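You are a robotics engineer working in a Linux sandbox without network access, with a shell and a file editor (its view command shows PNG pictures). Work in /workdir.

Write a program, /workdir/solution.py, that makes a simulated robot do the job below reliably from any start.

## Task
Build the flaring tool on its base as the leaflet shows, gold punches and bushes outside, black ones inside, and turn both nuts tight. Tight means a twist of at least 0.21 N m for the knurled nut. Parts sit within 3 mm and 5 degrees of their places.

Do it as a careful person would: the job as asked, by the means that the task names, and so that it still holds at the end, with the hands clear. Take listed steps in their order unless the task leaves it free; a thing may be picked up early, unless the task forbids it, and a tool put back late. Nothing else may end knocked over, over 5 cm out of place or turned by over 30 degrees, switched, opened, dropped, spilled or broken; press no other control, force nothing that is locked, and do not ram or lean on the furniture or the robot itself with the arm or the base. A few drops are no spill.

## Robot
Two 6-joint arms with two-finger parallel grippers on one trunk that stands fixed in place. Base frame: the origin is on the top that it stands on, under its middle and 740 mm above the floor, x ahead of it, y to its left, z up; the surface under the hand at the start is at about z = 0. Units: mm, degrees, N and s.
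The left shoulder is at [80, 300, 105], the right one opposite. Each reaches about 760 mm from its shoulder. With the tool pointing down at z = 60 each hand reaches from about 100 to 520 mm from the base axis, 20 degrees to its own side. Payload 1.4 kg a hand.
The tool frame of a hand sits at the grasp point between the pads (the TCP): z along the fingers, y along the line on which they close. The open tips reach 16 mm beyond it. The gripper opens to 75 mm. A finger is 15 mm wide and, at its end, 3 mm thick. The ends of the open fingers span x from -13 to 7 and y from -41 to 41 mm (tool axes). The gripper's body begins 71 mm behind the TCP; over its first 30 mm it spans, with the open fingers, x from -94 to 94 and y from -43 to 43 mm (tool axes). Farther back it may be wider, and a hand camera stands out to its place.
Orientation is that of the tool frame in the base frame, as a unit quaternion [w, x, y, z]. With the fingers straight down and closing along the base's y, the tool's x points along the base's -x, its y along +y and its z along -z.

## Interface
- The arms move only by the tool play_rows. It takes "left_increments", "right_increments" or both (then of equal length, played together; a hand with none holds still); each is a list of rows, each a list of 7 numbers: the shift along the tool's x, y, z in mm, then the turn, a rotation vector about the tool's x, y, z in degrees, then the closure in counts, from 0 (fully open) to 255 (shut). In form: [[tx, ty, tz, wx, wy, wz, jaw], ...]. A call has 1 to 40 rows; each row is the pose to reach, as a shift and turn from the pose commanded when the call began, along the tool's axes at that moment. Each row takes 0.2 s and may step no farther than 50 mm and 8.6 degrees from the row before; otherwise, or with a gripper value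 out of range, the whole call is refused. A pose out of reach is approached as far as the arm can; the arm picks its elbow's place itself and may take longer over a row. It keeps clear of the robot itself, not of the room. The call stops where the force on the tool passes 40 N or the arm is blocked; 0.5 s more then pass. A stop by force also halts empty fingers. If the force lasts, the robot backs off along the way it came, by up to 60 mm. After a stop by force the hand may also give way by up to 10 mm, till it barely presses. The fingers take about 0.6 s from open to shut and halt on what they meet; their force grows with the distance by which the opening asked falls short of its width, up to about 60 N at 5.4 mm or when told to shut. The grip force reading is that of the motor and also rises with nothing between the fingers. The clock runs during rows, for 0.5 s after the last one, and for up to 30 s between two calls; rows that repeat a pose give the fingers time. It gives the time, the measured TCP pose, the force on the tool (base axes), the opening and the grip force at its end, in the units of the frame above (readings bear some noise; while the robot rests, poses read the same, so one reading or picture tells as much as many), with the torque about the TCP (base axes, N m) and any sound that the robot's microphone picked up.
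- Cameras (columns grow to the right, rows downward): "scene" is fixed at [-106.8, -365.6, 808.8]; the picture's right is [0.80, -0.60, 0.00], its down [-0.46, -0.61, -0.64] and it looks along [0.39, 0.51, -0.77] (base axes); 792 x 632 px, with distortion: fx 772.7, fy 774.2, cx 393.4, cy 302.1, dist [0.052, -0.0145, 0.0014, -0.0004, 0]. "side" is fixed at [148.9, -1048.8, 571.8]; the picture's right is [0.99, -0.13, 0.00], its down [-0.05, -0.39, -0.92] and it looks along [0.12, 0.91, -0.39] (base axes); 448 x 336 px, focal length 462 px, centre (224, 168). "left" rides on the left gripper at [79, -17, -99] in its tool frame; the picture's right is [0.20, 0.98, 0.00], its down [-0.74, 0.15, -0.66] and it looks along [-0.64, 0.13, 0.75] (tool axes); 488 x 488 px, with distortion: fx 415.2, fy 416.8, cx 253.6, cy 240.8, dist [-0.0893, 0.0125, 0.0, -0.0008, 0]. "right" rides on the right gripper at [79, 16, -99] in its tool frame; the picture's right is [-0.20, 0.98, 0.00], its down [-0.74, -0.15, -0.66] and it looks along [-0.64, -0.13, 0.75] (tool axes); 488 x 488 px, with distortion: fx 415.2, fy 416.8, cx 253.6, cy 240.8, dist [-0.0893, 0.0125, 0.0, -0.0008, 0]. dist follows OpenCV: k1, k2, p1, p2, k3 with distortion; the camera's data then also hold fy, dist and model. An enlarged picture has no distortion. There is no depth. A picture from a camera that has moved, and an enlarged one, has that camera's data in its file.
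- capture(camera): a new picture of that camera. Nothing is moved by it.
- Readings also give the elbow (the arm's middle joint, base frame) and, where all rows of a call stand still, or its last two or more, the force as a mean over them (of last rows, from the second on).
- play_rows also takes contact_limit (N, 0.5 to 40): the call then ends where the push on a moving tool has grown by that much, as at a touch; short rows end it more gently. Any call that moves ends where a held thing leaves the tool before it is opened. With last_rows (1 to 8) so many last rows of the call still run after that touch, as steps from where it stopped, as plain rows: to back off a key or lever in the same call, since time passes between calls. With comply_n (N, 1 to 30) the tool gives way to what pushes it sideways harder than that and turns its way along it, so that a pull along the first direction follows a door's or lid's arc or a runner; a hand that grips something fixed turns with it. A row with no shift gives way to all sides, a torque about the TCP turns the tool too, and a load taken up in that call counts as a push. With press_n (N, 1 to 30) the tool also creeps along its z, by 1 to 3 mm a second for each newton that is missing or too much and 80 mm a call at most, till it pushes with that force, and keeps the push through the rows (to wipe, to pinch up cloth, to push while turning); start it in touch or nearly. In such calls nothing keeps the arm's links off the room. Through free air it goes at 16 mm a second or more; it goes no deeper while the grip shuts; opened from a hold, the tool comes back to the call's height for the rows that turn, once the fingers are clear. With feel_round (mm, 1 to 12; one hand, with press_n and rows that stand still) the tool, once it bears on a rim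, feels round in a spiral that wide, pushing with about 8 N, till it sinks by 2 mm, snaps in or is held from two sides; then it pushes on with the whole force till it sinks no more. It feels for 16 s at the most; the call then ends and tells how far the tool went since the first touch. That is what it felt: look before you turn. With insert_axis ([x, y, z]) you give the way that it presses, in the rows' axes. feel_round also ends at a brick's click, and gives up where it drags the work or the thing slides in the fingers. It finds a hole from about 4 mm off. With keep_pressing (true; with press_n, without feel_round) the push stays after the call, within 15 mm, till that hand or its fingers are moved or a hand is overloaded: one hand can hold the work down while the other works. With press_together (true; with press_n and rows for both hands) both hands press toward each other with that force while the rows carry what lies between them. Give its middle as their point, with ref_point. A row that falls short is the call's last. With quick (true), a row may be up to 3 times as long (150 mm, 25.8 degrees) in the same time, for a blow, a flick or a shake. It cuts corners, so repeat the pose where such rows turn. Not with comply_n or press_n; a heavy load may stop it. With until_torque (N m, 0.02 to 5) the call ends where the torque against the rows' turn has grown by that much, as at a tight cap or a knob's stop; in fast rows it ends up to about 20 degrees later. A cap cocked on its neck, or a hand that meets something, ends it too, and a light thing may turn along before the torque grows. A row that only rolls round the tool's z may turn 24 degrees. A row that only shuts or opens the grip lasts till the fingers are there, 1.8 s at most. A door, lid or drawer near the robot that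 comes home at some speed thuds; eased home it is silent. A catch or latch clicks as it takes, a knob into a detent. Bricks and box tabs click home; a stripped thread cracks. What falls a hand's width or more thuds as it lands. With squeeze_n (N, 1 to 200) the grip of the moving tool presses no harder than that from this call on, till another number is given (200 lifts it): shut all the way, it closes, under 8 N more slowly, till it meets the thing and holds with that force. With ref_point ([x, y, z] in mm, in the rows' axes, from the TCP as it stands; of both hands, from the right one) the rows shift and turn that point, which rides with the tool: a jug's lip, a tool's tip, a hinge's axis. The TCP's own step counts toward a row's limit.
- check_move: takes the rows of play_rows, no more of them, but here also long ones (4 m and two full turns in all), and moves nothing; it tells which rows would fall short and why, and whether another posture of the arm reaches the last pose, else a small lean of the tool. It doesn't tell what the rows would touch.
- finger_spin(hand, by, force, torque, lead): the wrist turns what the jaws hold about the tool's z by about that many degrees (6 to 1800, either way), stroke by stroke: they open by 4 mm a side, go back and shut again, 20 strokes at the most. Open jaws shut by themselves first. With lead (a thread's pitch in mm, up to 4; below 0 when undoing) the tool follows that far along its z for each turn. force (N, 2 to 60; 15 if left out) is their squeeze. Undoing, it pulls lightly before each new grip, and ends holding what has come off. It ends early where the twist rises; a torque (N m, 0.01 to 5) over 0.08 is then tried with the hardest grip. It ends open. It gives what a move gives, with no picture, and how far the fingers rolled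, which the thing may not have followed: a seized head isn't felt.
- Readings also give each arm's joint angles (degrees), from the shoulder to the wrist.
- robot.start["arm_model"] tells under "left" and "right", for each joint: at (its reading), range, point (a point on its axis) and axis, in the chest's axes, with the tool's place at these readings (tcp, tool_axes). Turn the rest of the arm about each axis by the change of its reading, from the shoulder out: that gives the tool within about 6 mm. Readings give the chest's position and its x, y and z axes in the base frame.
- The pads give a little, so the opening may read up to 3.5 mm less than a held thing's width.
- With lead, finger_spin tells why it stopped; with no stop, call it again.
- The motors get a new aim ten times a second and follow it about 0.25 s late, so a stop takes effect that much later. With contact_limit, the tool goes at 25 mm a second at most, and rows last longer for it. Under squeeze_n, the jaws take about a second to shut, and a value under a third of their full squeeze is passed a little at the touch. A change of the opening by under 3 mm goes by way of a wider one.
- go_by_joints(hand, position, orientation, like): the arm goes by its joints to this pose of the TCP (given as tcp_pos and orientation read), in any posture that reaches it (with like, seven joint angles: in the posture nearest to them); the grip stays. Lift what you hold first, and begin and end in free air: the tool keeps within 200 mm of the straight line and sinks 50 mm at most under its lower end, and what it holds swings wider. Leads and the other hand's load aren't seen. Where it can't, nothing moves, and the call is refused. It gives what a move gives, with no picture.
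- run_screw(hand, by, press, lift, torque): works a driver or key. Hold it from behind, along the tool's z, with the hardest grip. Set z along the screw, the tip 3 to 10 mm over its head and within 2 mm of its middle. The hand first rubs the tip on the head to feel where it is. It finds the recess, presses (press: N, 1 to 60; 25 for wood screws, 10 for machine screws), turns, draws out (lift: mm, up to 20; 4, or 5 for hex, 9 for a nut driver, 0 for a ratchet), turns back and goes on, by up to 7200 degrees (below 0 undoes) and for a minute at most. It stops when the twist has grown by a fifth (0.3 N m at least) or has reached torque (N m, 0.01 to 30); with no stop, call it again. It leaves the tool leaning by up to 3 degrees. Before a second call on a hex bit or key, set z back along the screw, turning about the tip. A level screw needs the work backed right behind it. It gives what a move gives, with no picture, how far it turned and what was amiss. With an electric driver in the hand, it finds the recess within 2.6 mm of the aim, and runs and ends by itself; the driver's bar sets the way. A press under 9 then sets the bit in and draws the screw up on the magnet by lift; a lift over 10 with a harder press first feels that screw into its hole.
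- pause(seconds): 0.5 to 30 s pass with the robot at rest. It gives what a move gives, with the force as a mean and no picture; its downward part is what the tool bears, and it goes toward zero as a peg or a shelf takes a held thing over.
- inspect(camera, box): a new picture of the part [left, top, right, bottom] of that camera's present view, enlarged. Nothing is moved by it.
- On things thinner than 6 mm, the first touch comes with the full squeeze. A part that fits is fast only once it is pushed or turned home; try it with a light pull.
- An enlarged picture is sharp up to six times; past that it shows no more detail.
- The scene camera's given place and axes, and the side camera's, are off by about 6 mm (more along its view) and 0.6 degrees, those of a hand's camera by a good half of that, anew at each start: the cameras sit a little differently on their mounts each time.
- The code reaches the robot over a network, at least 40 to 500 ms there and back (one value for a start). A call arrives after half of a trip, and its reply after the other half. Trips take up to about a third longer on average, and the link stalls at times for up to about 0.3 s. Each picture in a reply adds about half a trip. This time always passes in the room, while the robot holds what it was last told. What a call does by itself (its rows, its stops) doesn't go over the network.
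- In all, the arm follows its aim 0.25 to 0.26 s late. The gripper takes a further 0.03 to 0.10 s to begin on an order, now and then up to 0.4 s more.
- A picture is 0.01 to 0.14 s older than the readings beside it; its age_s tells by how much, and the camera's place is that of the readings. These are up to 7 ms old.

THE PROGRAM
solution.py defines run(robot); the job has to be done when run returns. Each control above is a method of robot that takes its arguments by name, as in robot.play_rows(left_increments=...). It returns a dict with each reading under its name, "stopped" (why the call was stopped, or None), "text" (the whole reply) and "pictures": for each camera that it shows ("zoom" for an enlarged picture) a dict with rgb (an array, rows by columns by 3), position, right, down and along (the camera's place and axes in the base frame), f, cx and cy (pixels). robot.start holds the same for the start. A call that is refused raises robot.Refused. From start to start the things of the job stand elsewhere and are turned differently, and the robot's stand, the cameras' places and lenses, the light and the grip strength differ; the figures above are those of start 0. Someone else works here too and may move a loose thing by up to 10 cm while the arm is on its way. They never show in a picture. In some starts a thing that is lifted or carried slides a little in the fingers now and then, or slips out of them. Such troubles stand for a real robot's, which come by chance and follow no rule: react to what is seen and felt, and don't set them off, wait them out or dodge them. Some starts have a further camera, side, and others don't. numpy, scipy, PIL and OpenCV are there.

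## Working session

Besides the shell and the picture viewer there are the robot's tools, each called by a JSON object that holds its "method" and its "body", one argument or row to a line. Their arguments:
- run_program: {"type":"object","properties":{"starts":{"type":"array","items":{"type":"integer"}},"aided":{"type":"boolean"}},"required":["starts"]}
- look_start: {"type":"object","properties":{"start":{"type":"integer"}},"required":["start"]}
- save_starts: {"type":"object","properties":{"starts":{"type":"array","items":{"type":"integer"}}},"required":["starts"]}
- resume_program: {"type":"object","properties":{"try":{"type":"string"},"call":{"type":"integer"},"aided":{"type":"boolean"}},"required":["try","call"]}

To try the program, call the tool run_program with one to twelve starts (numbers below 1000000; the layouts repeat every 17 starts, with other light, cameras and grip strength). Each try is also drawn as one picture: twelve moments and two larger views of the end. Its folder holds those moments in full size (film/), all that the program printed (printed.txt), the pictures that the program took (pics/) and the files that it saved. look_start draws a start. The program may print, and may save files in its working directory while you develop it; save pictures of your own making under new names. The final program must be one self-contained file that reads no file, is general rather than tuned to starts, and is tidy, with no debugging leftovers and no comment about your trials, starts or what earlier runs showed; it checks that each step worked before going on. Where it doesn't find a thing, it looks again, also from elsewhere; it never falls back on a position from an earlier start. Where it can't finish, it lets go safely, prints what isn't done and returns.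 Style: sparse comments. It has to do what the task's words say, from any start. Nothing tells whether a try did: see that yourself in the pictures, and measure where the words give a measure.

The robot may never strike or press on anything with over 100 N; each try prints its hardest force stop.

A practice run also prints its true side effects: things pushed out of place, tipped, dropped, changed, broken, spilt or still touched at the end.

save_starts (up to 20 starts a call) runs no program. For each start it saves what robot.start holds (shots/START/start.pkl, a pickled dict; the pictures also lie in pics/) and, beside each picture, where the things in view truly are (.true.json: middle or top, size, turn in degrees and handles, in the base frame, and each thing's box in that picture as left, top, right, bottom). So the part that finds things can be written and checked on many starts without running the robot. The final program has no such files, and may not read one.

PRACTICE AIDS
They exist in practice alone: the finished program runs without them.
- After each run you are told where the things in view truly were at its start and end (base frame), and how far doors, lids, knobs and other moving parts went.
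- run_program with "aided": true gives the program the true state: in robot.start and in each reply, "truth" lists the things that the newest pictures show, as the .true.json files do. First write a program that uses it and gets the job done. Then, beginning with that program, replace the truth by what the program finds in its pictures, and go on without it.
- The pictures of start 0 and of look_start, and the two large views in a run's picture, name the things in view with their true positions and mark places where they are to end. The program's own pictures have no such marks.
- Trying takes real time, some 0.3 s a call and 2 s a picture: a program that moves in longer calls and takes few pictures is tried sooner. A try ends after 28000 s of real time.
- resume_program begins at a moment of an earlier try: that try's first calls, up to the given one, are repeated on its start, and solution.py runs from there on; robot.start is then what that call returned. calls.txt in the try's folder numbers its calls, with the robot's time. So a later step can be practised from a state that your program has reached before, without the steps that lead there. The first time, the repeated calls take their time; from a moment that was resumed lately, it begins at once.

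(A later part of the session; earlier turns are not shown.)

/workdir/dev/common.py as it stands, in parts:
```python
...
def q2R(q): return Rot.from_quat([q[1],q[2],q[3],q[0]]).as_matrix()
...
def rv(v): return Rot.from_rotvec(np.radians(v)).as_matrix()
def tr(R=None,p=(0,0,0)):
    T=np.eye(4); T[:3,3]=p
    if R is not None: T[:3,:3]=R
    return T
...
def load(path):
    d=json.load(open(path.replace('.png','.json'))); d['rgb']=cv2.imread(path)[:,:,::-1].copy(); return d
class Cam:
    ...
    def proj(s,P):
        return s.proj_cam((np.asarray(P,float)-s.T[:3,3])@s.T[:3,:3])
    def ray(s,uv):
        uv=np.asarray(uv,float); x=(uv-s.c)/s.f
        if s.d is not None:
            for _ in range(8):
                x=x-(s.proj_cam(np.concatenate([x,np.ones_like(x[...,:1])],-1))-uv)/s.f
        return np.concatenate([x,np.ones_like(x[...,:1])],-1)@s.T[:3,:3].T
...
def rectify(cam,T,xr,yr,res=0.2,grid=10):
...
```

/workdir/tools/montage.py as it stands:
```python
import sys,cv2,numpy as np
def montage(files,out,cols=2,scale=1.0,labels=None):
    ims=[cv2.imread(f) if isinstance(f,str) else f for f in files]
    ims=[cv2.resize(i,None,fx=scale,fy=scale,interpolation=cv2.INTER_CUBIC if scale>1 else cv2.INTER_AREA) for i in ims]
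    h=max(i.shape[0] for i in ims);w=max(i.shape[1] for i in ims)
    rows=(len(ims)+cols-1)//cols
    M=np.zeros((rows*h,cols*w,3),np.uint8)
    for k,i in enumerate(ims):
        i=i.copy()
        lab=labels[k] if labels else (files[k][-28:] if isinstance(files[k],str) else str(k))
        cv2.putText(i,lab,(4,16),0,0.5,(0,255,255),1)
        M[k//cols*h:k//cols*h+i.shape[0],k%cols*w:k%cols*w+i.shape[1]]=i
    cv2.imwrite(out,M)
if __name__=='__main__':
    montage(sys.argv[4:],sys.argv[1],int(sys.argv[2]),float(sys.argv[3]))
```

View /workdir/viz/m1.png

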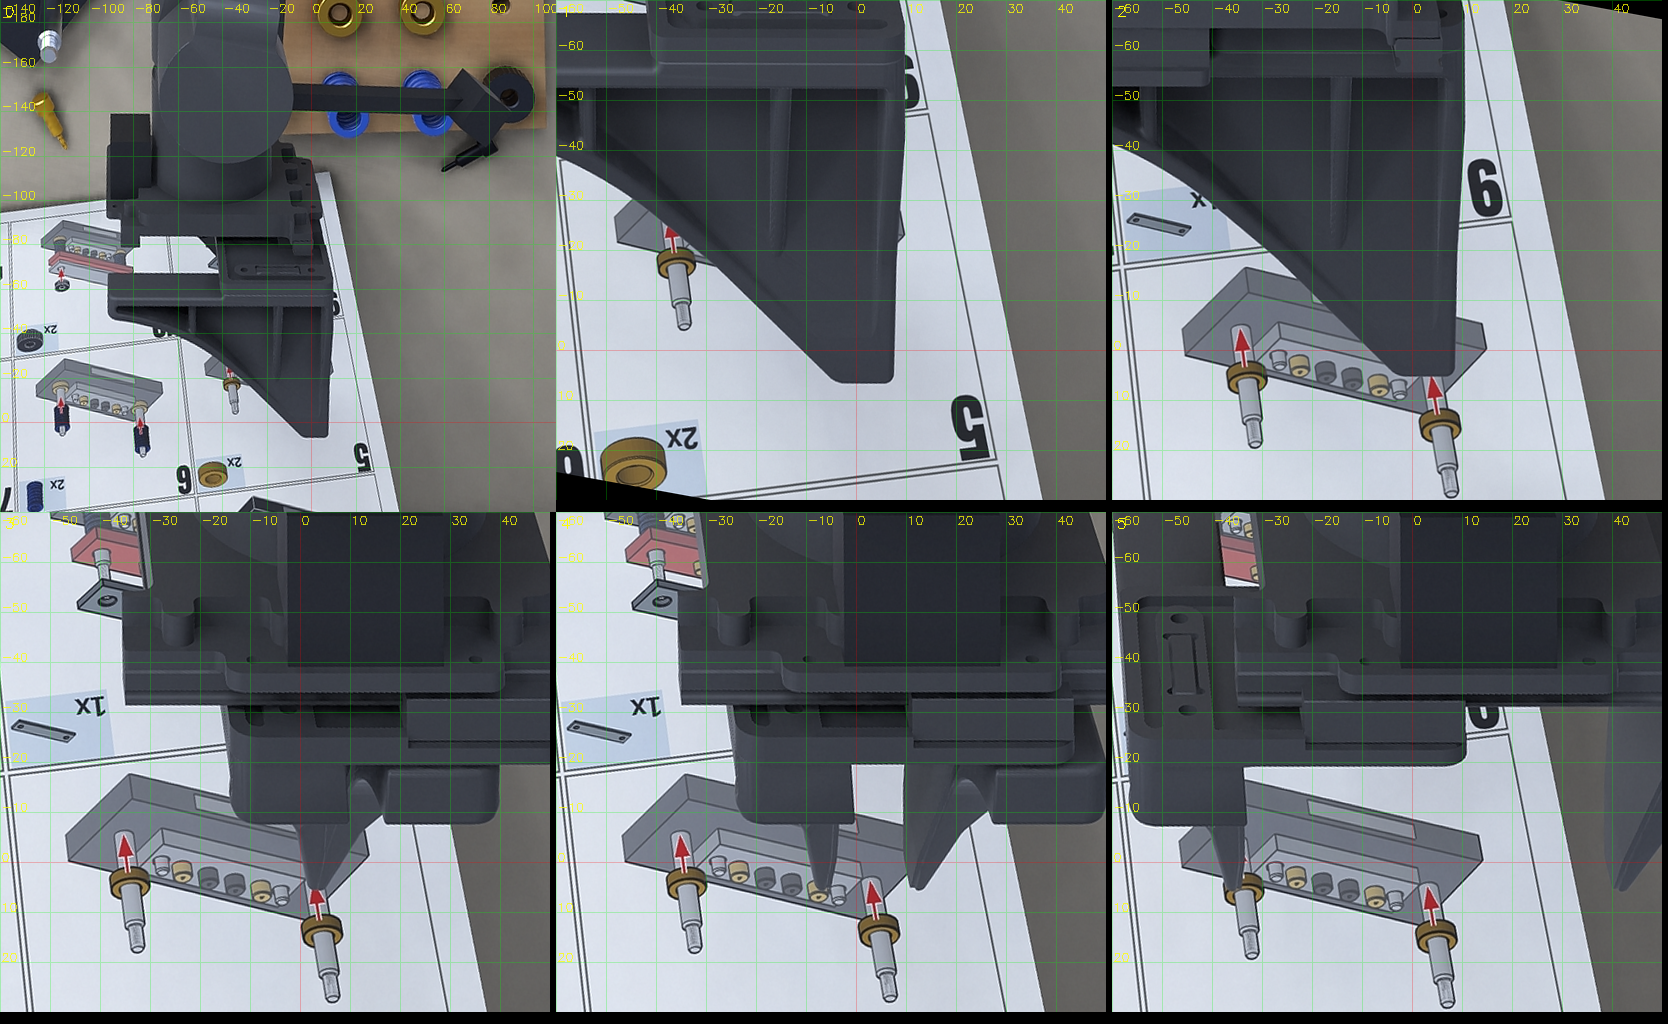

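View /workdir/viz/m2.png

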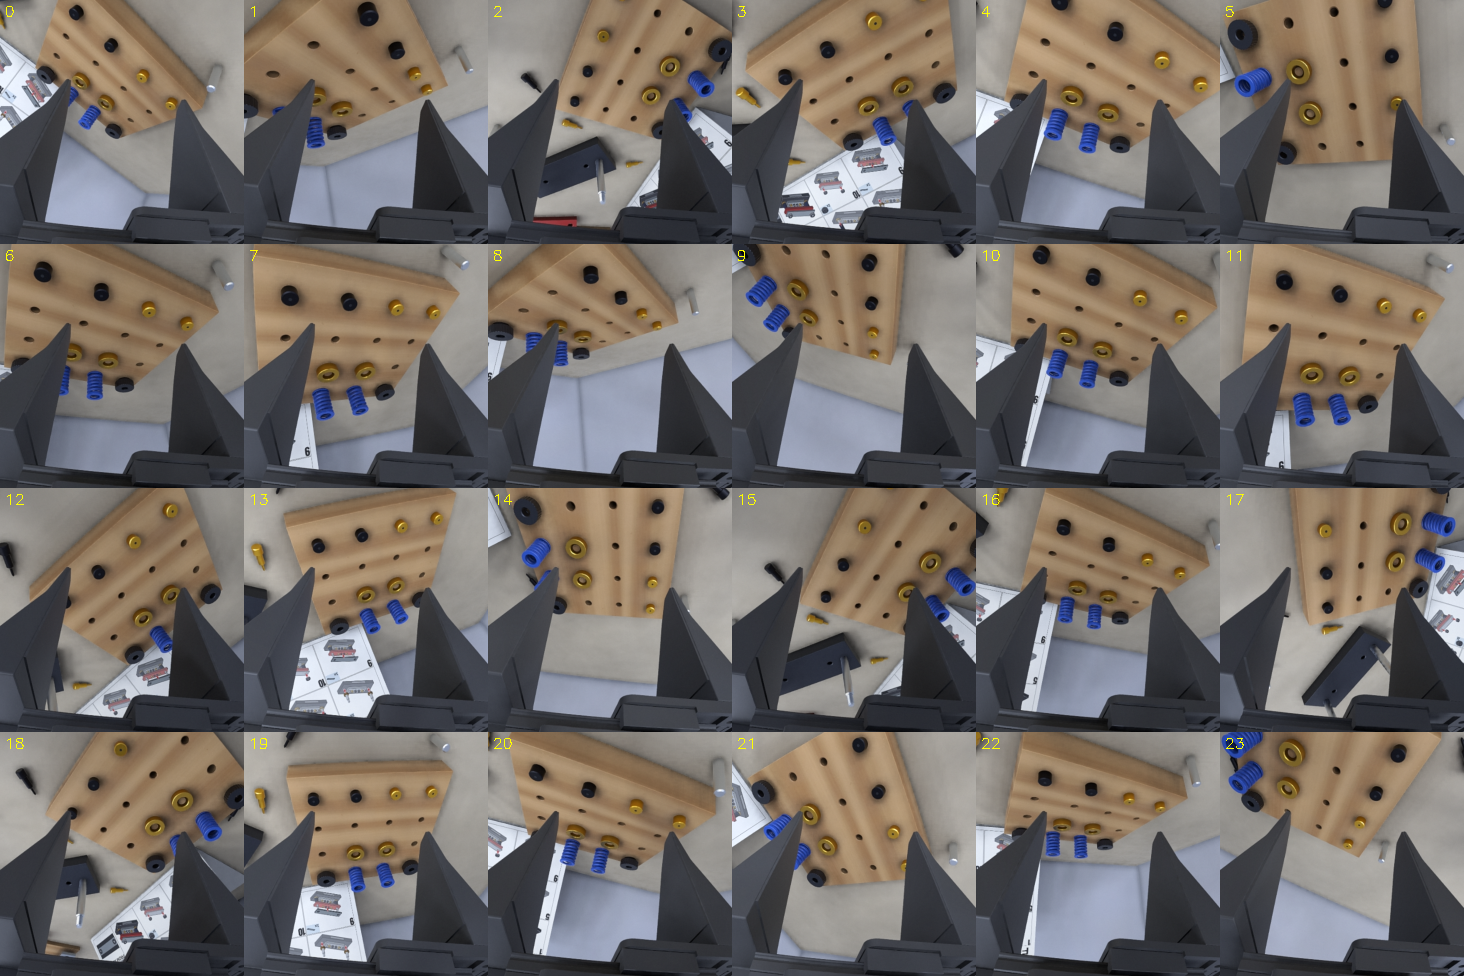

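```bash
cd /workdir; cat > /tmp/a.py <<'E'
import sys; sys.path[:0]=['/workdir/dev','/workdir/tools']
from common import *
from montage import montage
P='runs/003_start10/pics/'
def R(n,c,yaw,xr,yr,res,g=10,gain=1):
    im=rectify(Cam(load(P+'%03d_zoom.png'%n)),tr(rv([0,0,yaw]),c),xr,yr,res,g)
    return im
a=R(5,[395,380,35],0,(-115,115),(-115,115),0.28)
b=R(6,[361,112,20],50,(-115,115),(-60,60),0.28)
c=R(7,[229,-188,14],-96,(-70,70),(-30,30),0.17)
b=np.vstack([b,c[:,:b.shape[1]]])
montage([a,b],'viz/m1.png',2)
E
python3 /tmp/a.py
```

```text
(no output)
```

View /workdir/viz/m1.png

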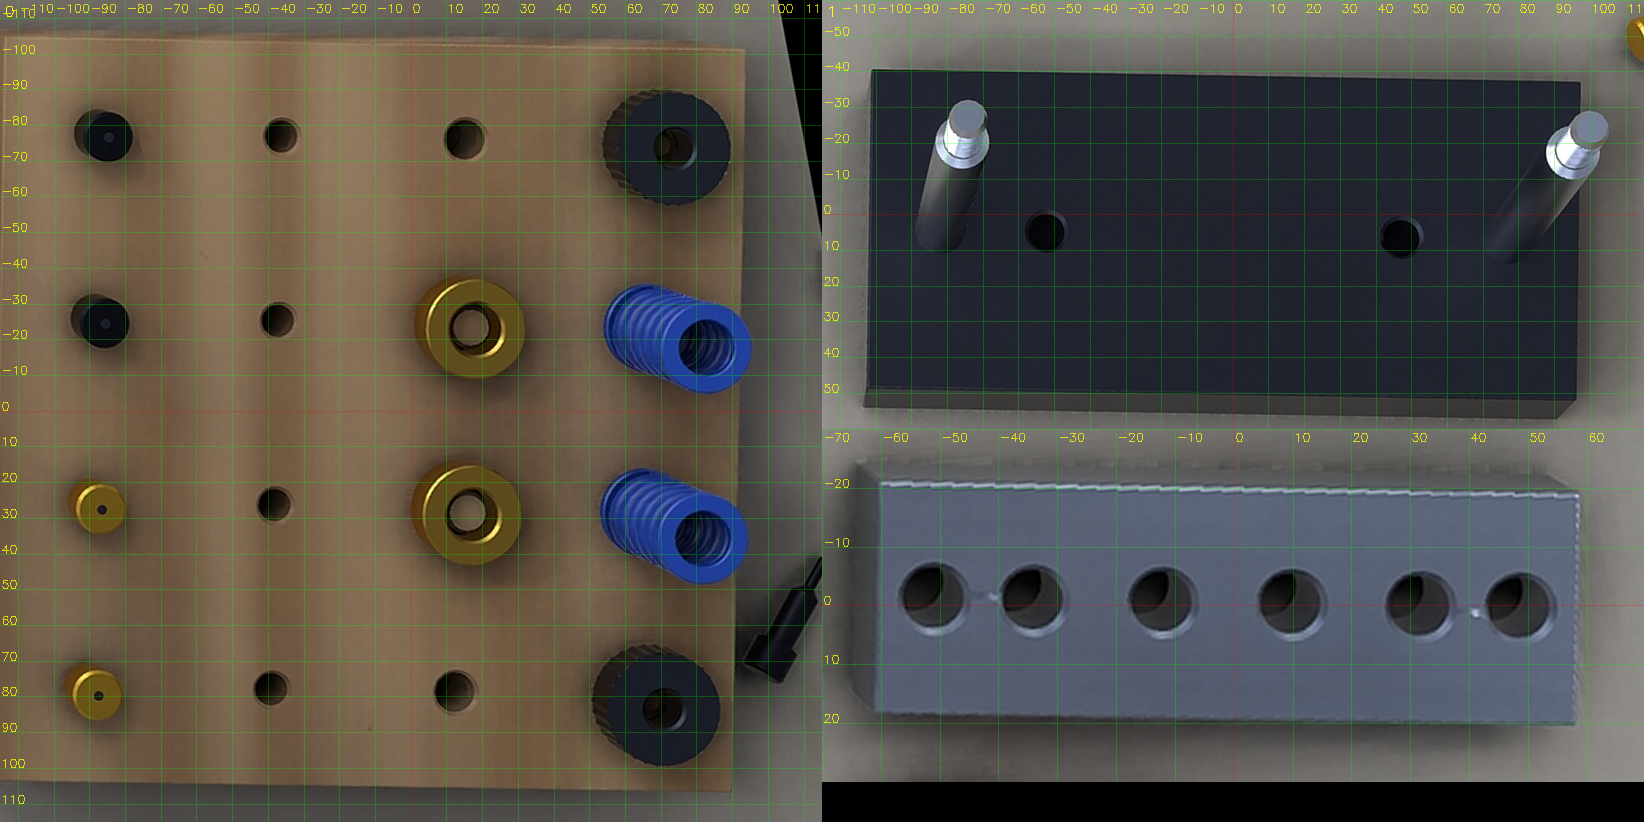

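```bash
cd /workdir; cat > dev/edge0.py <<'E'
from common import *
def lathe(x,y,prof): return ('lathe',x,y,np.array(prof,float))
def box(hx,hy,z0,z1): return ('box',hx,hy,z0,z1)
def hole(x,y,r,z,c=1.0): return ('hole',x,y,np.array([(r,z-c-3),(r,z-c),(r+c,z),(r+c+1,z)][::-1],float))
def contour(model,C,step):
    P,Tg,ID=[],[],[]
    def add(p,t): P.append(p); Tg.append(np.broadcast_to(t,p.shape)); ID.append(np.full(len(p),len(ID)))
    def line(a,b):
        a,b=np.array(a,float),np.array(b,float); L=np.linalg.norm(b-a); n=max(int(L/step),1)
        add(a+(b-a)*((np.arange(n)+.5)/n)[:,None],(b-a)/L)
    for s in model:
        if s[0]=='box':
            _,hx,hy,z0,z1=s; lo,hi=np.array([-hx,-hy,z0]),np.array([hx,hy,z1])
            for k in range(3):
                i,j=(k+1)%3,(k+2)%3
                for si in (0,1):
                    for sj in (0,1):
                        a=lo.copy(); a[i]=(lo,hi)[si][i]; a[j]=(lo,hi)[sj][j]; b=a.copy(); b[k]=hi[k]
                        if (C[i]-a[i])*(2*si-1)>0 or (C[j]-a[j])*(2*sj-1)>0: line(a,b)
        else:
            kind,x,y,pr=s; d=np.diff(pr,axis=0); nr=np.stack([d[:,1],-d[:,0]],1); nr/=np.linalg.norm(nr,axis=1)[:,None]
            for k in range(1,len(pr)-1):
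                r,z=pr[k]; n=max(int(2*np.pi*r/step),12); a=np.arange(n)*2*np.pi/n
                e=np.stack([np.cos(a),np.sin(a),0*a],1); p=e*r+[x,y,z]; v=C-p; v/=np.linalg.norm(v,axis=1)[:,None]
                f=[(v*e).sum(1)*m[0]+v[:,2]*m[1]>0.02 for m in nr[k-1:k+1]]
                convex=d[k-1,0]*d[k,1]-d[k-1,1]*d[k,0]>0
                ok=f[0]|f[1] if convex else f[0]&f[1]
                if kind=='hole' and k==2: ok=f[0]
                if ok.any(): add(p[ok],np.stack([-e[ok,1],e[ok,0],0*a[ok]],1))
            if kind=='lathe':
                D=np.hypot(C[0]-x,C[1]-y); a0=np.arctan2(C[1]-y,C[0]-x)
                for (r,z),(r2,z2) in zip(pr[:-1],pr[1:]):
                    if r==r2 and z2-z>2 and D>r:
                        for sg in (-1,1):
                            a=a0+sg*np.arccos(r/D); q=[x+r*np.cos(a),y+r*np.sin(a)]; line(q+[z],q+[z2])
    return np.concatenate(P),np.concatenate(Tg),np.concatenate(ID)
def hidden(model,P,C,shrink=0.5):
    out=np.zeros(len(P),bool); D=C-P; D=np.where(abs(D)<1e-9,1e-9,D)
    def slab(k,a,b):
        t0,t1=(a-P[:,k])/D[:,k],(b-P[:,k])/D[:,k]; return np.minimum(t0,t1),np.maximum(t0,t1)
    for s in model:
        if s[0]=='box':
            _,hx,hy,z0,z1=s; t=[slab(0,-hx+shrink,hx-shrink),slab(1,-hy+shrink,hy-shrink),slab(2,z0+shrink,z1-1.6)]
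            out|=np.maximum(np.max([a for a,b in t],0),0)<np.minimum(np.min([b for a,b in t],0),1)
        elif s[0]=='lathe':
            _,x,y,pr=s; o=P[:,:2]-[x,y]; A=(D[:,:2]**2).sum(1); B=(o*D[:,:2]).sum(1)/A; Q=(o**2).sum(1)/A
            for (r,z),(r2,z2) in zip(pr[:-1],pr[1:]):
                if r==r2 and z2-z>2:
                    w=B*B-Q+(r-shrink)**2/A; q=np.sqrt(np.maximum(w,0)); a,b=slab(2,z+shrink,z2-shrink)
                    out|=(w>0)&(np.maximum(np.maximum(-B-q,a),0)<np.minimum(np.minimum(-B+q,b),1))
    return out
def prep(cam):
    if not hasattr(cam,'im'):
        cam.im=cv2.GaussianBlur(np.sqrt(cam.rgb.astype(np.float32)+8)*16,(0,0),0.7)
    return cam.im
def samples(cam,model,T,px=4,mask=None):
    C=(cam.T[:3,3]-T[:3,3])@T[:3,:3]
    dist=np.linalg.norm(C); P,Tg,ID=contour(model,C,px*dist/cam.f[0])
    ok=~hidden(model,P,C); P,Tg,ID=P[ok],Tg[ok],ID[ok]
    W=P@T[:3,:3].T+T[:3,3]; X=(W-cam.T[:3,3])@cam.T[:3,:3]; uv=cam.proj(W); t=cam.proj(W+0.05*Tg@T[:3,:3].T)-uv
    n=np.stack([-t[:,1],t[:,0]],1)/np.maximum(np.linalg.norm(t,axis=1),1e-9)[:,None]
    h,w=cam.rgb.shape[:2]; ok=(uv>3).all(1)&(uv<[w-4,h-4]).all(1)&(X[:,2]>20)&(np.abs(X[:,:2]).max(1)<X[:,2])
    if mask is not None: ok[ok]&=mask[uv[ok,1].astype(int),uv[ok,0].astype(int)]==0
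    return P[ok],uv[ok],n[ok],ID[ok]
def profiles(cam,uv,n,L):
    s=np.arange(-L-1,L+1.01,0.5); t=np.stack([n[:,1],-n[:,0]],1); acc=0
    for k in (-1.5,0,1.5):
        g=(uv[:,None]+s[None,:,None]*n[:,None]+k*t[:,None]).astype(np.float32)
        acc=acc+cv2.remap(prep(cam),g[...,0],g[...,1],cv2.INTER_LINEAR,borderMode=cv2.BORDER_REPLICATE)/3
    G=np.sqrt(((acc[:,2:]-acc[:,:-2])**2).mean(2))
    return s[1:-1],G
def shift_search(cam,uv,n,L):
    im=cv2.GaussianBlur(prep(cam),(0,0),1.2); gx=cv2.Sobel(im,-1,1,0)/8; gy=cv2.Sobel(im,-1,0,1)/8
    h,w=im.shape[:2]; S=np.zeros((2*L+1,2*L+1),np.float32)
    b=np.round(np.arctan2(n[:,1],n[:,0])/np.pi*8).astype(int)%8; p=np.round(uv).astype(int)
    mag=np.sqrt((gx**2+gy**2).mean(2))
    for k in range(8):
        a=k*np.pi/8; g=((gx*np.cos(a)+gy*np.sin(a))**2).mean(2)/(mag**2+9); g=np.pad(g*g,L)
        for u,v in p[b==k]: S+=g[v:v+2*L+1,u:u+2*L+1]
    v,u=np.unravel_index(S.argmax(),S.shape); return np.array([u-L,v-L]),S.max()/len(p)
def fit(cam,model,T,sig=(20,20,20,5,5,5),L=0,mask=None,stages=(8,5,3,2,1.5,1.2)):
    T0=T.copy(); Wp=np.diag(1/np.r_[sig[:3],np.radians(sig[3:])]**2)
    if L:
        P,uv,n,ID=samples(cam,model,T,5,mask); d,sc=shift_search(cam,uv,n,L)
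        c=(P@T[:3,:3].T+T[:3,3]).mean(0); a=cam.ray(cam.proj(c)); b=cam.ray(cam.proj(c)+d)
        ax=np.cross(a,b)/np.linalg.norm(a)/np.linalg.norm(b); R=Rot.from_rotvec(ax).as_matrix(); o=cam.T[:3,3]
        T=tr(R,o-R@o)@T
    for w in stages:
        P,uv,n,ID=samples(cam,model,T,4,mask); s,G=profiles(cam,uv,n,np.ceil(w)+1)
        m=G[:,1:-1]; pk=(m>=G[:,:-2])&(m>G[:,2:])&(m>2.0)
        off=s[1:-1]+0.25*(G[:,:-2]-G[:,2:])/np.minimum(G[:,:-2]-2*m+G[:,2:],-1e-6)
        q=np.where(pk,m/(m+6),0); r=np.zeros(len(P))
        for it in range(4):
            W=P@T[:3,:3].T+T[:3,3]; now=cam.proj(W); r=((now-uv)*n).sum(1)
            J=np.stack([((cam.proj(W+0.01*(T[:3,k] if k<3 else np.cross(T[:3,k-3],W-T[:3,3])/100))-now)*n).sum(1)/(0.01 if k<3 else 1e-4) for k in range(6)],1)
            e=off-r[:,None]; lk=q*np.exp(-0.5*(e/(0.5*w))**2); k=lk.argmax(1); i=np.arange(len(P)); wt=lk[i,k]; e=e[i,k]
            D=np.linalg.inv(T0)@T; x=np.r_[D[:3,3],Rot.from_matrix(D[:3,:3]).as_rotvec()]
            H=(J*wt[:,None]).T@J/4; dx=np.linalg.solve(H+Wp,J.T@(wt*e)/4-Wp@x)
            T=T@tr(Rot.from_rotvec(dx[3:]).as_matrix(),dx[:3])
    return T,dict(H=H,uv=now,n=n,wt=wt,e=e,ID=ID,good=(wt>0.15).mean())
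def draw(cam,info,scale=2):
    im=cv2.resize(cam.rgb[:,:,::-1],None,fx=scale,fy=scale,interpolation=cv2.INTER_CUBIC)
    for p,w in zip(info['uv'],info['wt']):
        q=(p+.5)*scale-.5; cv2.circle(im,(int(round(q[0])),int(round(q[1]))),1,(0,255,0) if w>.15 else (0,0,255),-1)
    return im
def peg(r,z0,z1,c=0.8): return [(0,z0),(r,z0),(r,z1-c),(r-c,z1),(0,z1)]
def board():
    m=[box(104,104,0,35)]
    for j,y in enumerate((-78,-26,26,78)):
        m.append(lathe(-78,y,peg(7,35,45))); m.append(hole(-26,y,4.2,35))
        if j in (0,3):
            m.append(hole(26,y,5.2,35)); m.append(lathe(78,y,peg(16,35,47,0.01)))
        else:
            m.append(lathe(26,y,peg(14,35,45))); m.append(hole(26,y,7.2,45)); m.append(lathe(78,y,peg(12.5,35,73,0.01))); m.append(hole(78,y,7.5,73,0.01))
    return m
E
cat > /tmp/a.py <<'E'
import sys,time; sys.path[:0]=['/workdir/dev','/workdir/tools']
from edge0 import *
from montage import montage
log=[l for l in pickle.load(open('runs/005_start10/log.pkl','rb')) if l[0]=='board']
mask=np.zeros((488,488),np.uint8)
cv2.fillPoly(mask,[np.array([(0,260),(130,145),(150,160),(100,430),(255,440),(270,400),(330,405),(345,195),(380,190),(488,340),(488,488),(0,488)])],1)
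ims=[];out=[]
for tag,r,p in log:
    cam=Cam(p); T0=tr(None,[395,380,0]); t=time.time()
    T,info=fit(cam,board(),T0,L=50,mask=mask,stages=(12,8,5,3,2,1.5,1.2))
    E=T0@np.linalg.inv(T); tool=tr(q2R(r['left_orientation']),r['left_tcp_pos']); true=E@tool
    print('%.2fs good %.2f'%(time.time()-t,info['good']),np.round(true[:3,3]-tool[:3,3],1),np.round(np.degrees(Rot.from_matrix(E[:3,:3]).as_rotvec()),2),r['left_joint angles'])
    ims.append(draw(cam,info,1.5)); out.append((r,cam.T,T,info['H'],info['good']))
pickle.dump(out,open('/tmp/board.pkl','wb'))
montage([ims[k] for k in (2,7,13,17)],'viz/m1.png',2)
E
python3 /tmp/a.py
```

```text
0.32s good 0.70 [ 2.  -2.3  0.1] [-0.68 -0.46 -0.58] [-46.7, -19.0, 0.0, 117.4, 70.5, 62.6, -16.6]
0.38s good 0.68 [-0.3  0.  -0.6] [-0.38  0.7  -0.73] [9.8, 6.2, 0.0, 102.7, 72.3, 120.3, 55.9]
0.35s good 0.75 [ 0.2 -3.7  0.2] [-0.85  0.78 -0.79] [-10.0, -4.9, 0.0, 92.8, 84.9, 95.9, -85.2]
0.37s good 0.69 [-0.2 -0.6 -1.7] [-0.88  0.67 -0.9 ] [-0.7, -13.5, 0.0, 114.8, 61.9, 101.3, -40.5]
0.38s good 0.67 [-0.9 -0.8 -0.1] [-0.75  0.12 -0.96] [-15.9, -6.0, 0.0, 108.9, 62.0, 85.6, 3.3]
0.39s good 0.67 [0.2 0.9 2.2] [-0.97 -0.24 -0.53] [-28.2, 11.8, 0.0, 91.1, 78.8, 72.5, 37.6]
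0.38s good 0.68 [-0.1 -1.4 -1.3] [-0.81  0.32 -1.  ] [-9.0, -12.3, 0.0, 115.1, 61.3, 100.2, 5.9]
0.36s good 0.71 [ 0.1 -0.3 -1.1] [-0.83  0.54 -0.94] [3.0, -1.4, 0.0, 108.5, 68.3, 112.4, 9.6]
0.36s good 0.64 [-0.4  0.5 -1.2] [ 0.08  1.25 -0.72] [22.1, -10.0, 0.0, 114.1, 73.1, 125.8, 64.9]
0.38s good 0.71 [-3.3 -0.1 -1.8] [-0.15  0.66 -1.14] [5.0, -28.5, 0.0, 120.8, 65.8, 108.5, 78.5]
0.41s good 0.70 [-0.9 -0.9 -0.4] [-0.8   0.01 -0.77] [-20.0, -11.9, 0.0, 110.8, 64.3, 83.7, -6.8]
0.40s good 0.71 [ 0.6 -0.3 -0.4] [-1.07 -0.   -0.9 ] [0.7, 10.7, 0.0, 93.9, 79.4, 106.9, 11.4]
0.37s good 0.72 [ 0.4 -1.1 -1.8] [-0.86  0.96 -0.7 ] [5.1, -12.9, 0.0, 114.8, 68.8, 111.3, -41.8]
0.41s good 0.67 [ 0.   0.5 -1.4] [-0.49  0.85 -0.78] [13.7, -9.2, 0.0, 105.5, 77.3, 113.6, -2.0]
0.37s good 0.73 [-1.5 -0.4  2.2] [-0.81  0.54 -0.86] [-10.2, -0.2, 0.0, 89.7, 81.4, 90.9, 65.7]
0.36s good 0.72 [-0.4 -2.3 -2.5] [-1.17  0.44 -0.63] [-6.8, -12.3, 0.0, 107.0, 75.9, 96.8, -78.8]
0.36s good 0.68 [ 0.6  0.1 -1.6] [-0.51  0.53 -0.8 ] [-5.0, -25.5, 0.0, 120.2, 63.0, 95.8, 9.2]
0.38s good 0.74 [-0.5 -4.5 -3.6] [-0.65  0.47 -1.05] [-13.0, -33.1, 0.0, 125.6, 61.4, 91.8, -111.8]
0.39s good 0.73 [ 0.3 -1.7 -2. ] [-1.26  0.3  -0.71] [-10.1, 0.4, 0.0, 91.1, 83.2, 91.5, -71.6]
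0.39s good 0.71 [ 0.4 -1.  -1.4] [-0.85  0.6  -0.98] [0.9, -9.6, 0.0, 102.1, 81.3, 103.7, -8.0]
0.36s good 0.70 [ 1.1 -2.3 -1. ] [-0.58  0.13 -0.64] [-29.5, -27.7, 0.0, 128.6, 54.3, 76.0, -18.0]
0.37s good 0.68 [ 0.1 -1.3 -0.7] [-0.55 -0.35 -0.84] [-30.0, -8.3, 0.0, 107.6, 71.5, 71.9, 24.8]
0.40s good 0.72 [ 0.5 -0.1 -2. ] [-0.21  0.98 -1.05] [8.4, -36.1, 0.0, 129.9, 60.1, 112.3, 20.0]
0.39s good 0.73 [-3.6 -2.1 -0.4] [-0.52  0.48 -1.18] [-2.2, -14.9, 0.0, 111.0, 68.7, 106.0, 95.0]
```

View /workdir/viz/m1.png

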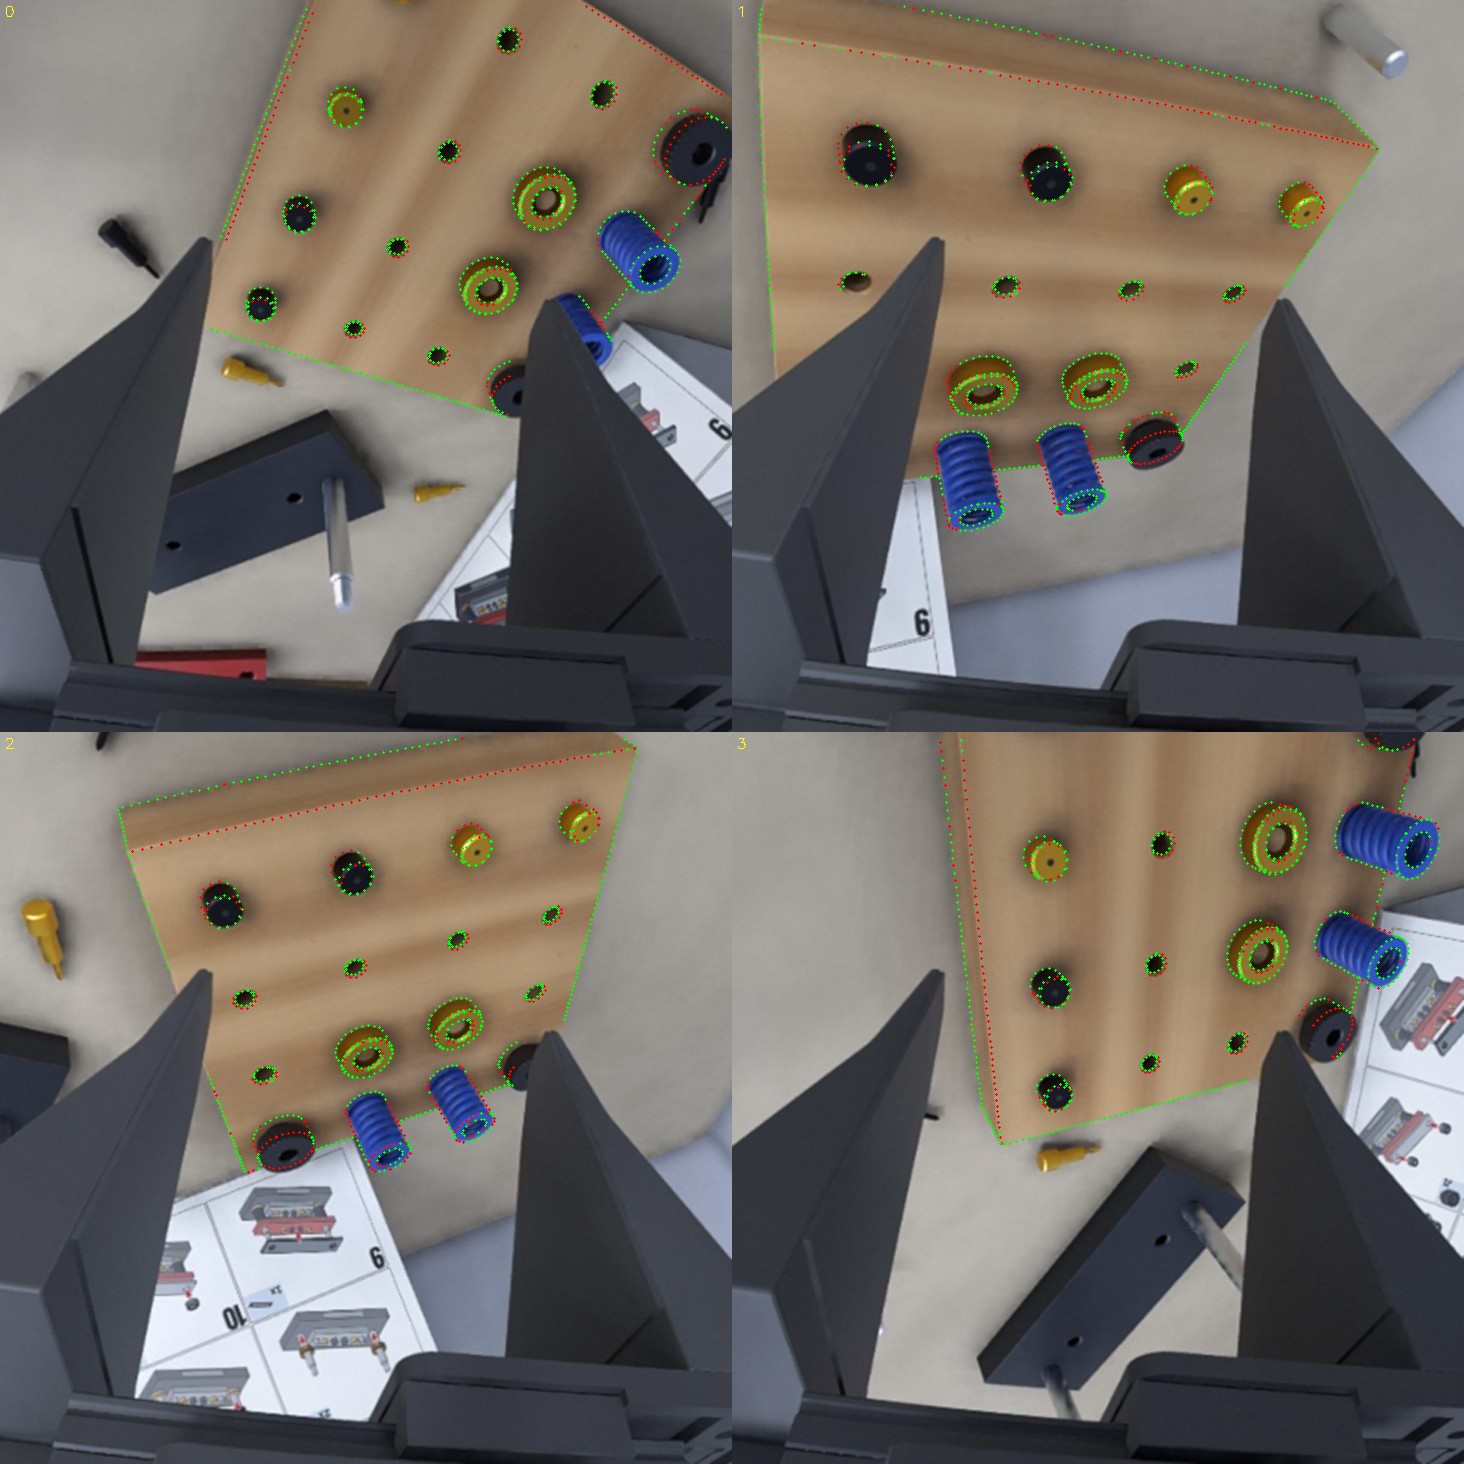

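```bash
cd /workdir; cat > dev/kin0.py <<'E'
from common import *
def rx(a): c,s=np.cos(a),np.sin(a); return np.array([[1,0,0],[0,c,-s],[0,s,c]])
def ry(a): c,s=np.cos(a),np.sin(a); return np.array([[c,0,s],[0,1,0],[-s,0,c]])
def rz(a): c,s=np.cos(a),np.sin(a); return np.array([[c,-s,0],[s,c,0],[0,0,1]])
G=np.array([20,264,252.24,13.76,74.2,44.5,166,105.0])
def angles(r,hand):
    q=np.array(r[hand+'_joint angles'],float)[[0,1,3,4,5,6]]; s=-1 if hand=='left' else 1
    q[4]-=90; q[[0,4,5]]*=s; return np.radians(q)
def fk(q,hand,G=G,pts=False):
    o=np.array([60,300 if hand=='left' else -300,G[7]]); A=rz(q[0])
    S=o+A@[G[0],0,0]; E=S+A@ry(q[1])@[0,0,G[1]]; F=E+A@ry(q[1]+q[2]-np.radians(G[3]))@[0,0,G[2]]
    B=A@ry(q[1]+q[2]+q[3]); W=F+B@[0,0,G[4]]; R=B@rx(q[4])@rz(q[5])
    T=tr(R,W+R@[G[5],0,G[6]])
    return (T,o,S,E,F,W,A,B) if pts else T
def grav(q,hand):
    T,o,S,E,F,W,A,B=fk(q,hand,pts=True); H=W+T[:3,2]*70
    ms=[((S+E)/2,1.4),((E+F)/2,1.0),((F+W)/2,.8),(H,.8)]
    f=lambda p,ax,ms: sum(np.cross(c-p,[0,0,-9.81*m])@ax for c,m in ms)/1000
    return np.array([0,f(S,A[:,1],ms),f(E,A[:,1],ms[1:]),f(F,A[:,1],ms[2:]),f(W,B[:,0],ms[3:]),0])
E
cat > /tmp/a.py <<'E'
import sys,time; sys.path[:0]=['/workdir/dev','/workdir/tools']
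from kin0 import *
from scipy.optimize import least_squares
np.set_printoptions(suppress=True,precision=2,linewidth=170)
out=pickle.load(open('/tmp/board.pkl','rb')); hand='left'
def tool(r): return tr(q2R(r[hand+'_orientation']),r[hand+'_tcp_pos'])
def log(D): return np.r_[D[:3,3],np.degrees(Rot.from_matrix(D[:3,:3]).as_rotvec())]
def exp(x): return tr(rv(x[3:]),x[:3])
s=least_squares(lambda g:np.concatenate([fk(angles(o[0],hand),hand,g)[:3,3]-o[0]['left_tcp_pos'] for o in out]),G); print(s.x,np.std(s.fun))
print('fk rot',np.std([log(np.linalg.inv(fk(angles(o[0],hand),hand))@tool(o[0])) for o in out],0))
print('mount',np.mean([np.linalg.inv(tool(o[0]))@o[1] for o in out],0),np.std([log(np.linalg.inv(tool(o[0]))@o[1]) for o in out],0))
M=np.mean([np.linalg.inv(tool(o[0]))@o[1] for o in out],0)
def res(x,mode,raw=False):
    R=[];prev=None
    for r,C,T,H,g in out:
        q=angles(r,hand); dq=x[:6].copy()
        if mode>=1: dq=dq+x[15:21]*grav(q,hand)
        if mode>=2 and prev is not None: dq=dq+x[21:27]*np.sign(q-prev)
        prev=q
        true=fk(q+np.radians(dq),hand)@np.linalg.inv(fk(q,hand))@C@np.linalg.inv(M)@exp(x[6:12])
        B=tr(rv([0,0,x[14]]),[395+x[12],380+x[13],0])
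        meas=B@np.linalg.inv(T)@C@np.linalg.inv(M)
        e=log(np.linalg.inv(true)@meas); R.append(e)
    R=np.array(R)
    if raw: return R
    return np.r_[(R/[.5,.5,.5,.15,.15,.15]).ravel(),x[:6]/2,x[6:9]/3,x[9:12]/.4,x[12:14]/.4,x[14]/.3,x[15:]/.5]
for mode in (0,1,2):
    s=least_squares(res,np.zeros(27),args=(mode,)); R=res(s.x,mode,True)
    print(mode,'dq',s.x[:6],'cam',s.x[6:12],'B',s.x[12:15],'sag',s.x[15:21],'bl',s.x[21:]); print('   resid',R.std(0),abs(R).max(0))
for s in range(17):
    a=pickle.load(open(f'shots/{s}/start.pkl','rb')); p=a['pictures']['left']
    print(s,a['arm_model']['left']['point'][0],a['arm_model']['right']['point'][0],a['chest position'],a['left_tcp_pos'],a['right_tcp_pos'],p['f'],p['cx'],p['cy'],p['dist'][0],p['rgb'].shape,a['pictures']['scene']['rgb'].shape,len(a['pictures']),((p['position']-np.array(a['left_tcp_pos']))@q2R(a['left_orientation'])).round(1))
E
python3 /tmp/a.py
```

```text
[ 20.18 263.58 252.05  13.73  73.37  43.97 166.27 104.93] 0.1891392217530437
fk rot [0.18 0.19 0.21 0.05 0.06 0.06]
mount [[  0.2   -0.74  -0.64  78.83]
 [  0.98   0.15   0.13 -16.48]
 [  0.    -0.66   0.75 -99.91]
 [  0.     0.     0.     1.  ]] [0.19 0.25 0.18 0.06 0.06 0.06]
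0 dq [ 0.16 -0.19  0.45  0.28  0.84  0.85] cam [-1.44  0.13 -0.6   0.09 -0.19  0.02] B [-1.6  -0.38 -0.02] sag [0. 0. 0. 0. 0. 0.] bl [0. 0. 0. 0. 0. 0.]
   resid [0.67 0.67 0.95 0.14 0.2  0.15] [1.17 1.36 2.3  0.29 0.62 0.3 ]
1 dq [ 0.17  0.04 -0.87  0.35  0.88  0.89] cam [-1.36  0.17  0.19  0.07 -0.18  0.02] B [-0.91 -0.21 -0.03] sag [-0.   -0.03  0.19  0.24 -0.15  0.  ] bl [0. 0. 0. 0. 0. 0.]
   resid [0.64 0.57 0.91 0.18 0.17 0.15] [1.16 1.08 2.13 0.33 0.42 0.26]
2 dq [ 0.17  0.01 -1.01  0.27  0.86  0.84] cam [-1.41  0.09 -0.06  0.08 -0.19  0.02] B [-0.8  -0.19 -0.  ] sag [-0.   -0.01  0.22  0.31 -0.12  0.  ] bl [-0.05 -0.04  0.02  0.05 -0.01 -0.08]
   resid [0.6  0.6  0.89 0.16 0.17 0.13] [1.17 1.18 1.99 0.3  0.43 0.27]
0 [60.0, 300.0, -40.9] [60.0, -300.0, -40.9] [-0.1, -0.0, 105.2] [396.7, 297.5, 131.8] [398.8, -297.2, 130.9] 415.2 253.6 240.8 -0.0893 (488, 488, 3) (632, 792, 3) 4 [ 79.2 -16.4 -99.8]
1 [60.0, 300.0, -40.9] [60.0, -300.0, -40.9] [0.1, 0.1, 104.8] [398.8, 297.2, 131.9] [398.3, -297.5, 131.0] 415.2 253.6 240.8 -0.0893 (488, 488, 3) (632, 792, 3) 4 [ 78.9 -16.7 -99.9]
2 [60.0, 300.0, -40.9] [60.0, -300.0, -40.9] [-0.0, -0.1, 105.1] [159.0, 540.1, 131.7] [397.8, -297.3, 130.9] 415.2 253.6 240.8 -0.0893 (488, 488, 3) (632, 792, 3) 4 [ 79.1 -16.8 -99.9]
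3 [60.0, 300.0, -40.9] [60.0, -300.0, -40.9] [-0.0, 0.1, 104.9] [158.2, 539.1, 132.3] [399.1, -297.2, 130.9] 415.2 253.6 240.8 -0.0893 (488, 488, 3) (632, 792, 3) 4 [ 78.8 -16.4 -99.7]
4 [60.0, 300.0, -40.9] [60.0, -300.0, -40.9] [0.1, 0.0, 104.9] [398.3, 297.2, 135.5] [399.4, -297.8, 130.9] 415.2 253.6 240.8 -0.0893 (488, 488, 3) (632, 792, 3) 4 [ 79.1 -16.5 -99.8]
5 [60.0, 300.0, -40.9] [60.0, -300.0, -40.9] [0.0, 0.2, 105.0] [399.1, 297.3, 120.7] [399.7, -297.6, 131.0] 415.2 253.6 240.8 -0.0893 (488, 488, 3) (632, 792, 3) 4 [ 78.9 -16.1 -99.8]
6 [60.0, 300.0, -40.9] [60.0, -300.0, -40.9] [0.0, -0.2, 105.0] [398.1, 297.5, 132.7] [398.8, -297.3, 131.0] 415.2 253.6 240.8 -0.0893 (488, 488, 3) (632, 792, 3) 4 [ 79.6 -16.3 -99.8]
7 [60.0, 300.0, -40.9] [60.0, -300.0, -40.9] [0.1, -0.1, 105.1] [158.1, 539.8, 126.6] [399.1, -297.6, 130.9] 415.2 253.6 240.8 -0.0893 (488, 488, 3) (632, 792, 3) 4 [ 78.6 -16.1 -99.9]
8 [60.0, 300.0, -40.9] [60.0, -300.0, -40.9] [-0.0, -0.0, 105.1] [397.3, 297.9, 132.8] [397.8, -297.6, 131.3] 415.2 253.6 240.8 -0.0893 (488, 488, 3) (632, 792, 3) 4 [ 79.6 -16.8 -99.3]
9 [60.0, 300.0, -40.9] [60.0, -300.0, -40.9] [-0.1, -0.1, 104.9] [159.0, 539.9, 138.4] [398.8, -297.5, 130.9] 415.2 253.6 240.8 -0.0893 (488, 488, 3) (632, 792, 3) 4 [ 79.4 -16.5 -99.9]
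10 [60.0, 300.0, -40.9] [60.0, -300.0, -40.9] [-0.0, -0.1, 105.1] [158.4, 539.0, 131.7] [398.9, -297.3, 131.1] 415.2 253.6 240.8 -0.0893 (488, 488, 3) (632, 792, 3) 4 [  79.   -16.5 -100.1]
11 [60.0, 300.0, -40.9] [60.0, -300.0, -40.9] [0.0, -0.0, 105.2] [398.9, 297.0, 131.3] [399.1, -297.9, 130.8] 415.2 253.6 240.8 -0.0893 (488, 488, 3) (632, 792, 3) 4 [ 79.  -16.5 -99.5]
12 [60.0, 300.0, -40.9] [60.0, -300.0, -40.9] [0.0, 0.3, 105.0] [398.4, 297.2, 131.6] [399.6, -297.2, 130.8] 415.2 253.6 240.8 -0.0893 (488, 488, 3) (632, 792, 3) 4 [ 79.1 -16.5 -99.8]
13 [60.0, 300.0, -40.9] [60.0, -300.0, -40.9] [-0.0, -0.0, 105.0] [398.6, 297.4, 132.9] [397.7, -297.7, 131.0] 415.2 253.6 240.8 -0.0893 (488, 488, 3) (632, 792, 3) 4 [ 77.9 -16.  -98.7]
14 [60.0, 300.0, -40.9] [60.0, -300.0, -40.9] [-0.1, -0.1, 105.0] [398.6, 297.0, 120.3] [399.5, -297.4, 130.9] 415.2 253.6 240.8 -0.0893 (488, 488, 3) (632, 792, 3) 4 [ 79.1 -16.2 -99.9]
15 [60.0, 300.0, -40.9] [60.0, -300.0, -40.9] [-0.1, -0.1, 105.1] [158.3, 539.2, 132.6] [399.5, -297.8, 131.4] 415.2 253.6 240.8 -0.0893 (488, 488, 3) (632, 792, 3) 4 [  79.   -16.8 -100. ]
16 [60.0, 300.0, -40.9] [60.0, -300.0, -40.9] [-0.1, 0.2, 104.9] [158.7, 539.9, 132.4] [398.6, -297.2, 130.9] 415.2 253.6 240.8 -0.0893 (488, 488, 3) (632, 792, 3) 4 [  79.2  -16.8 -100. ]
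```

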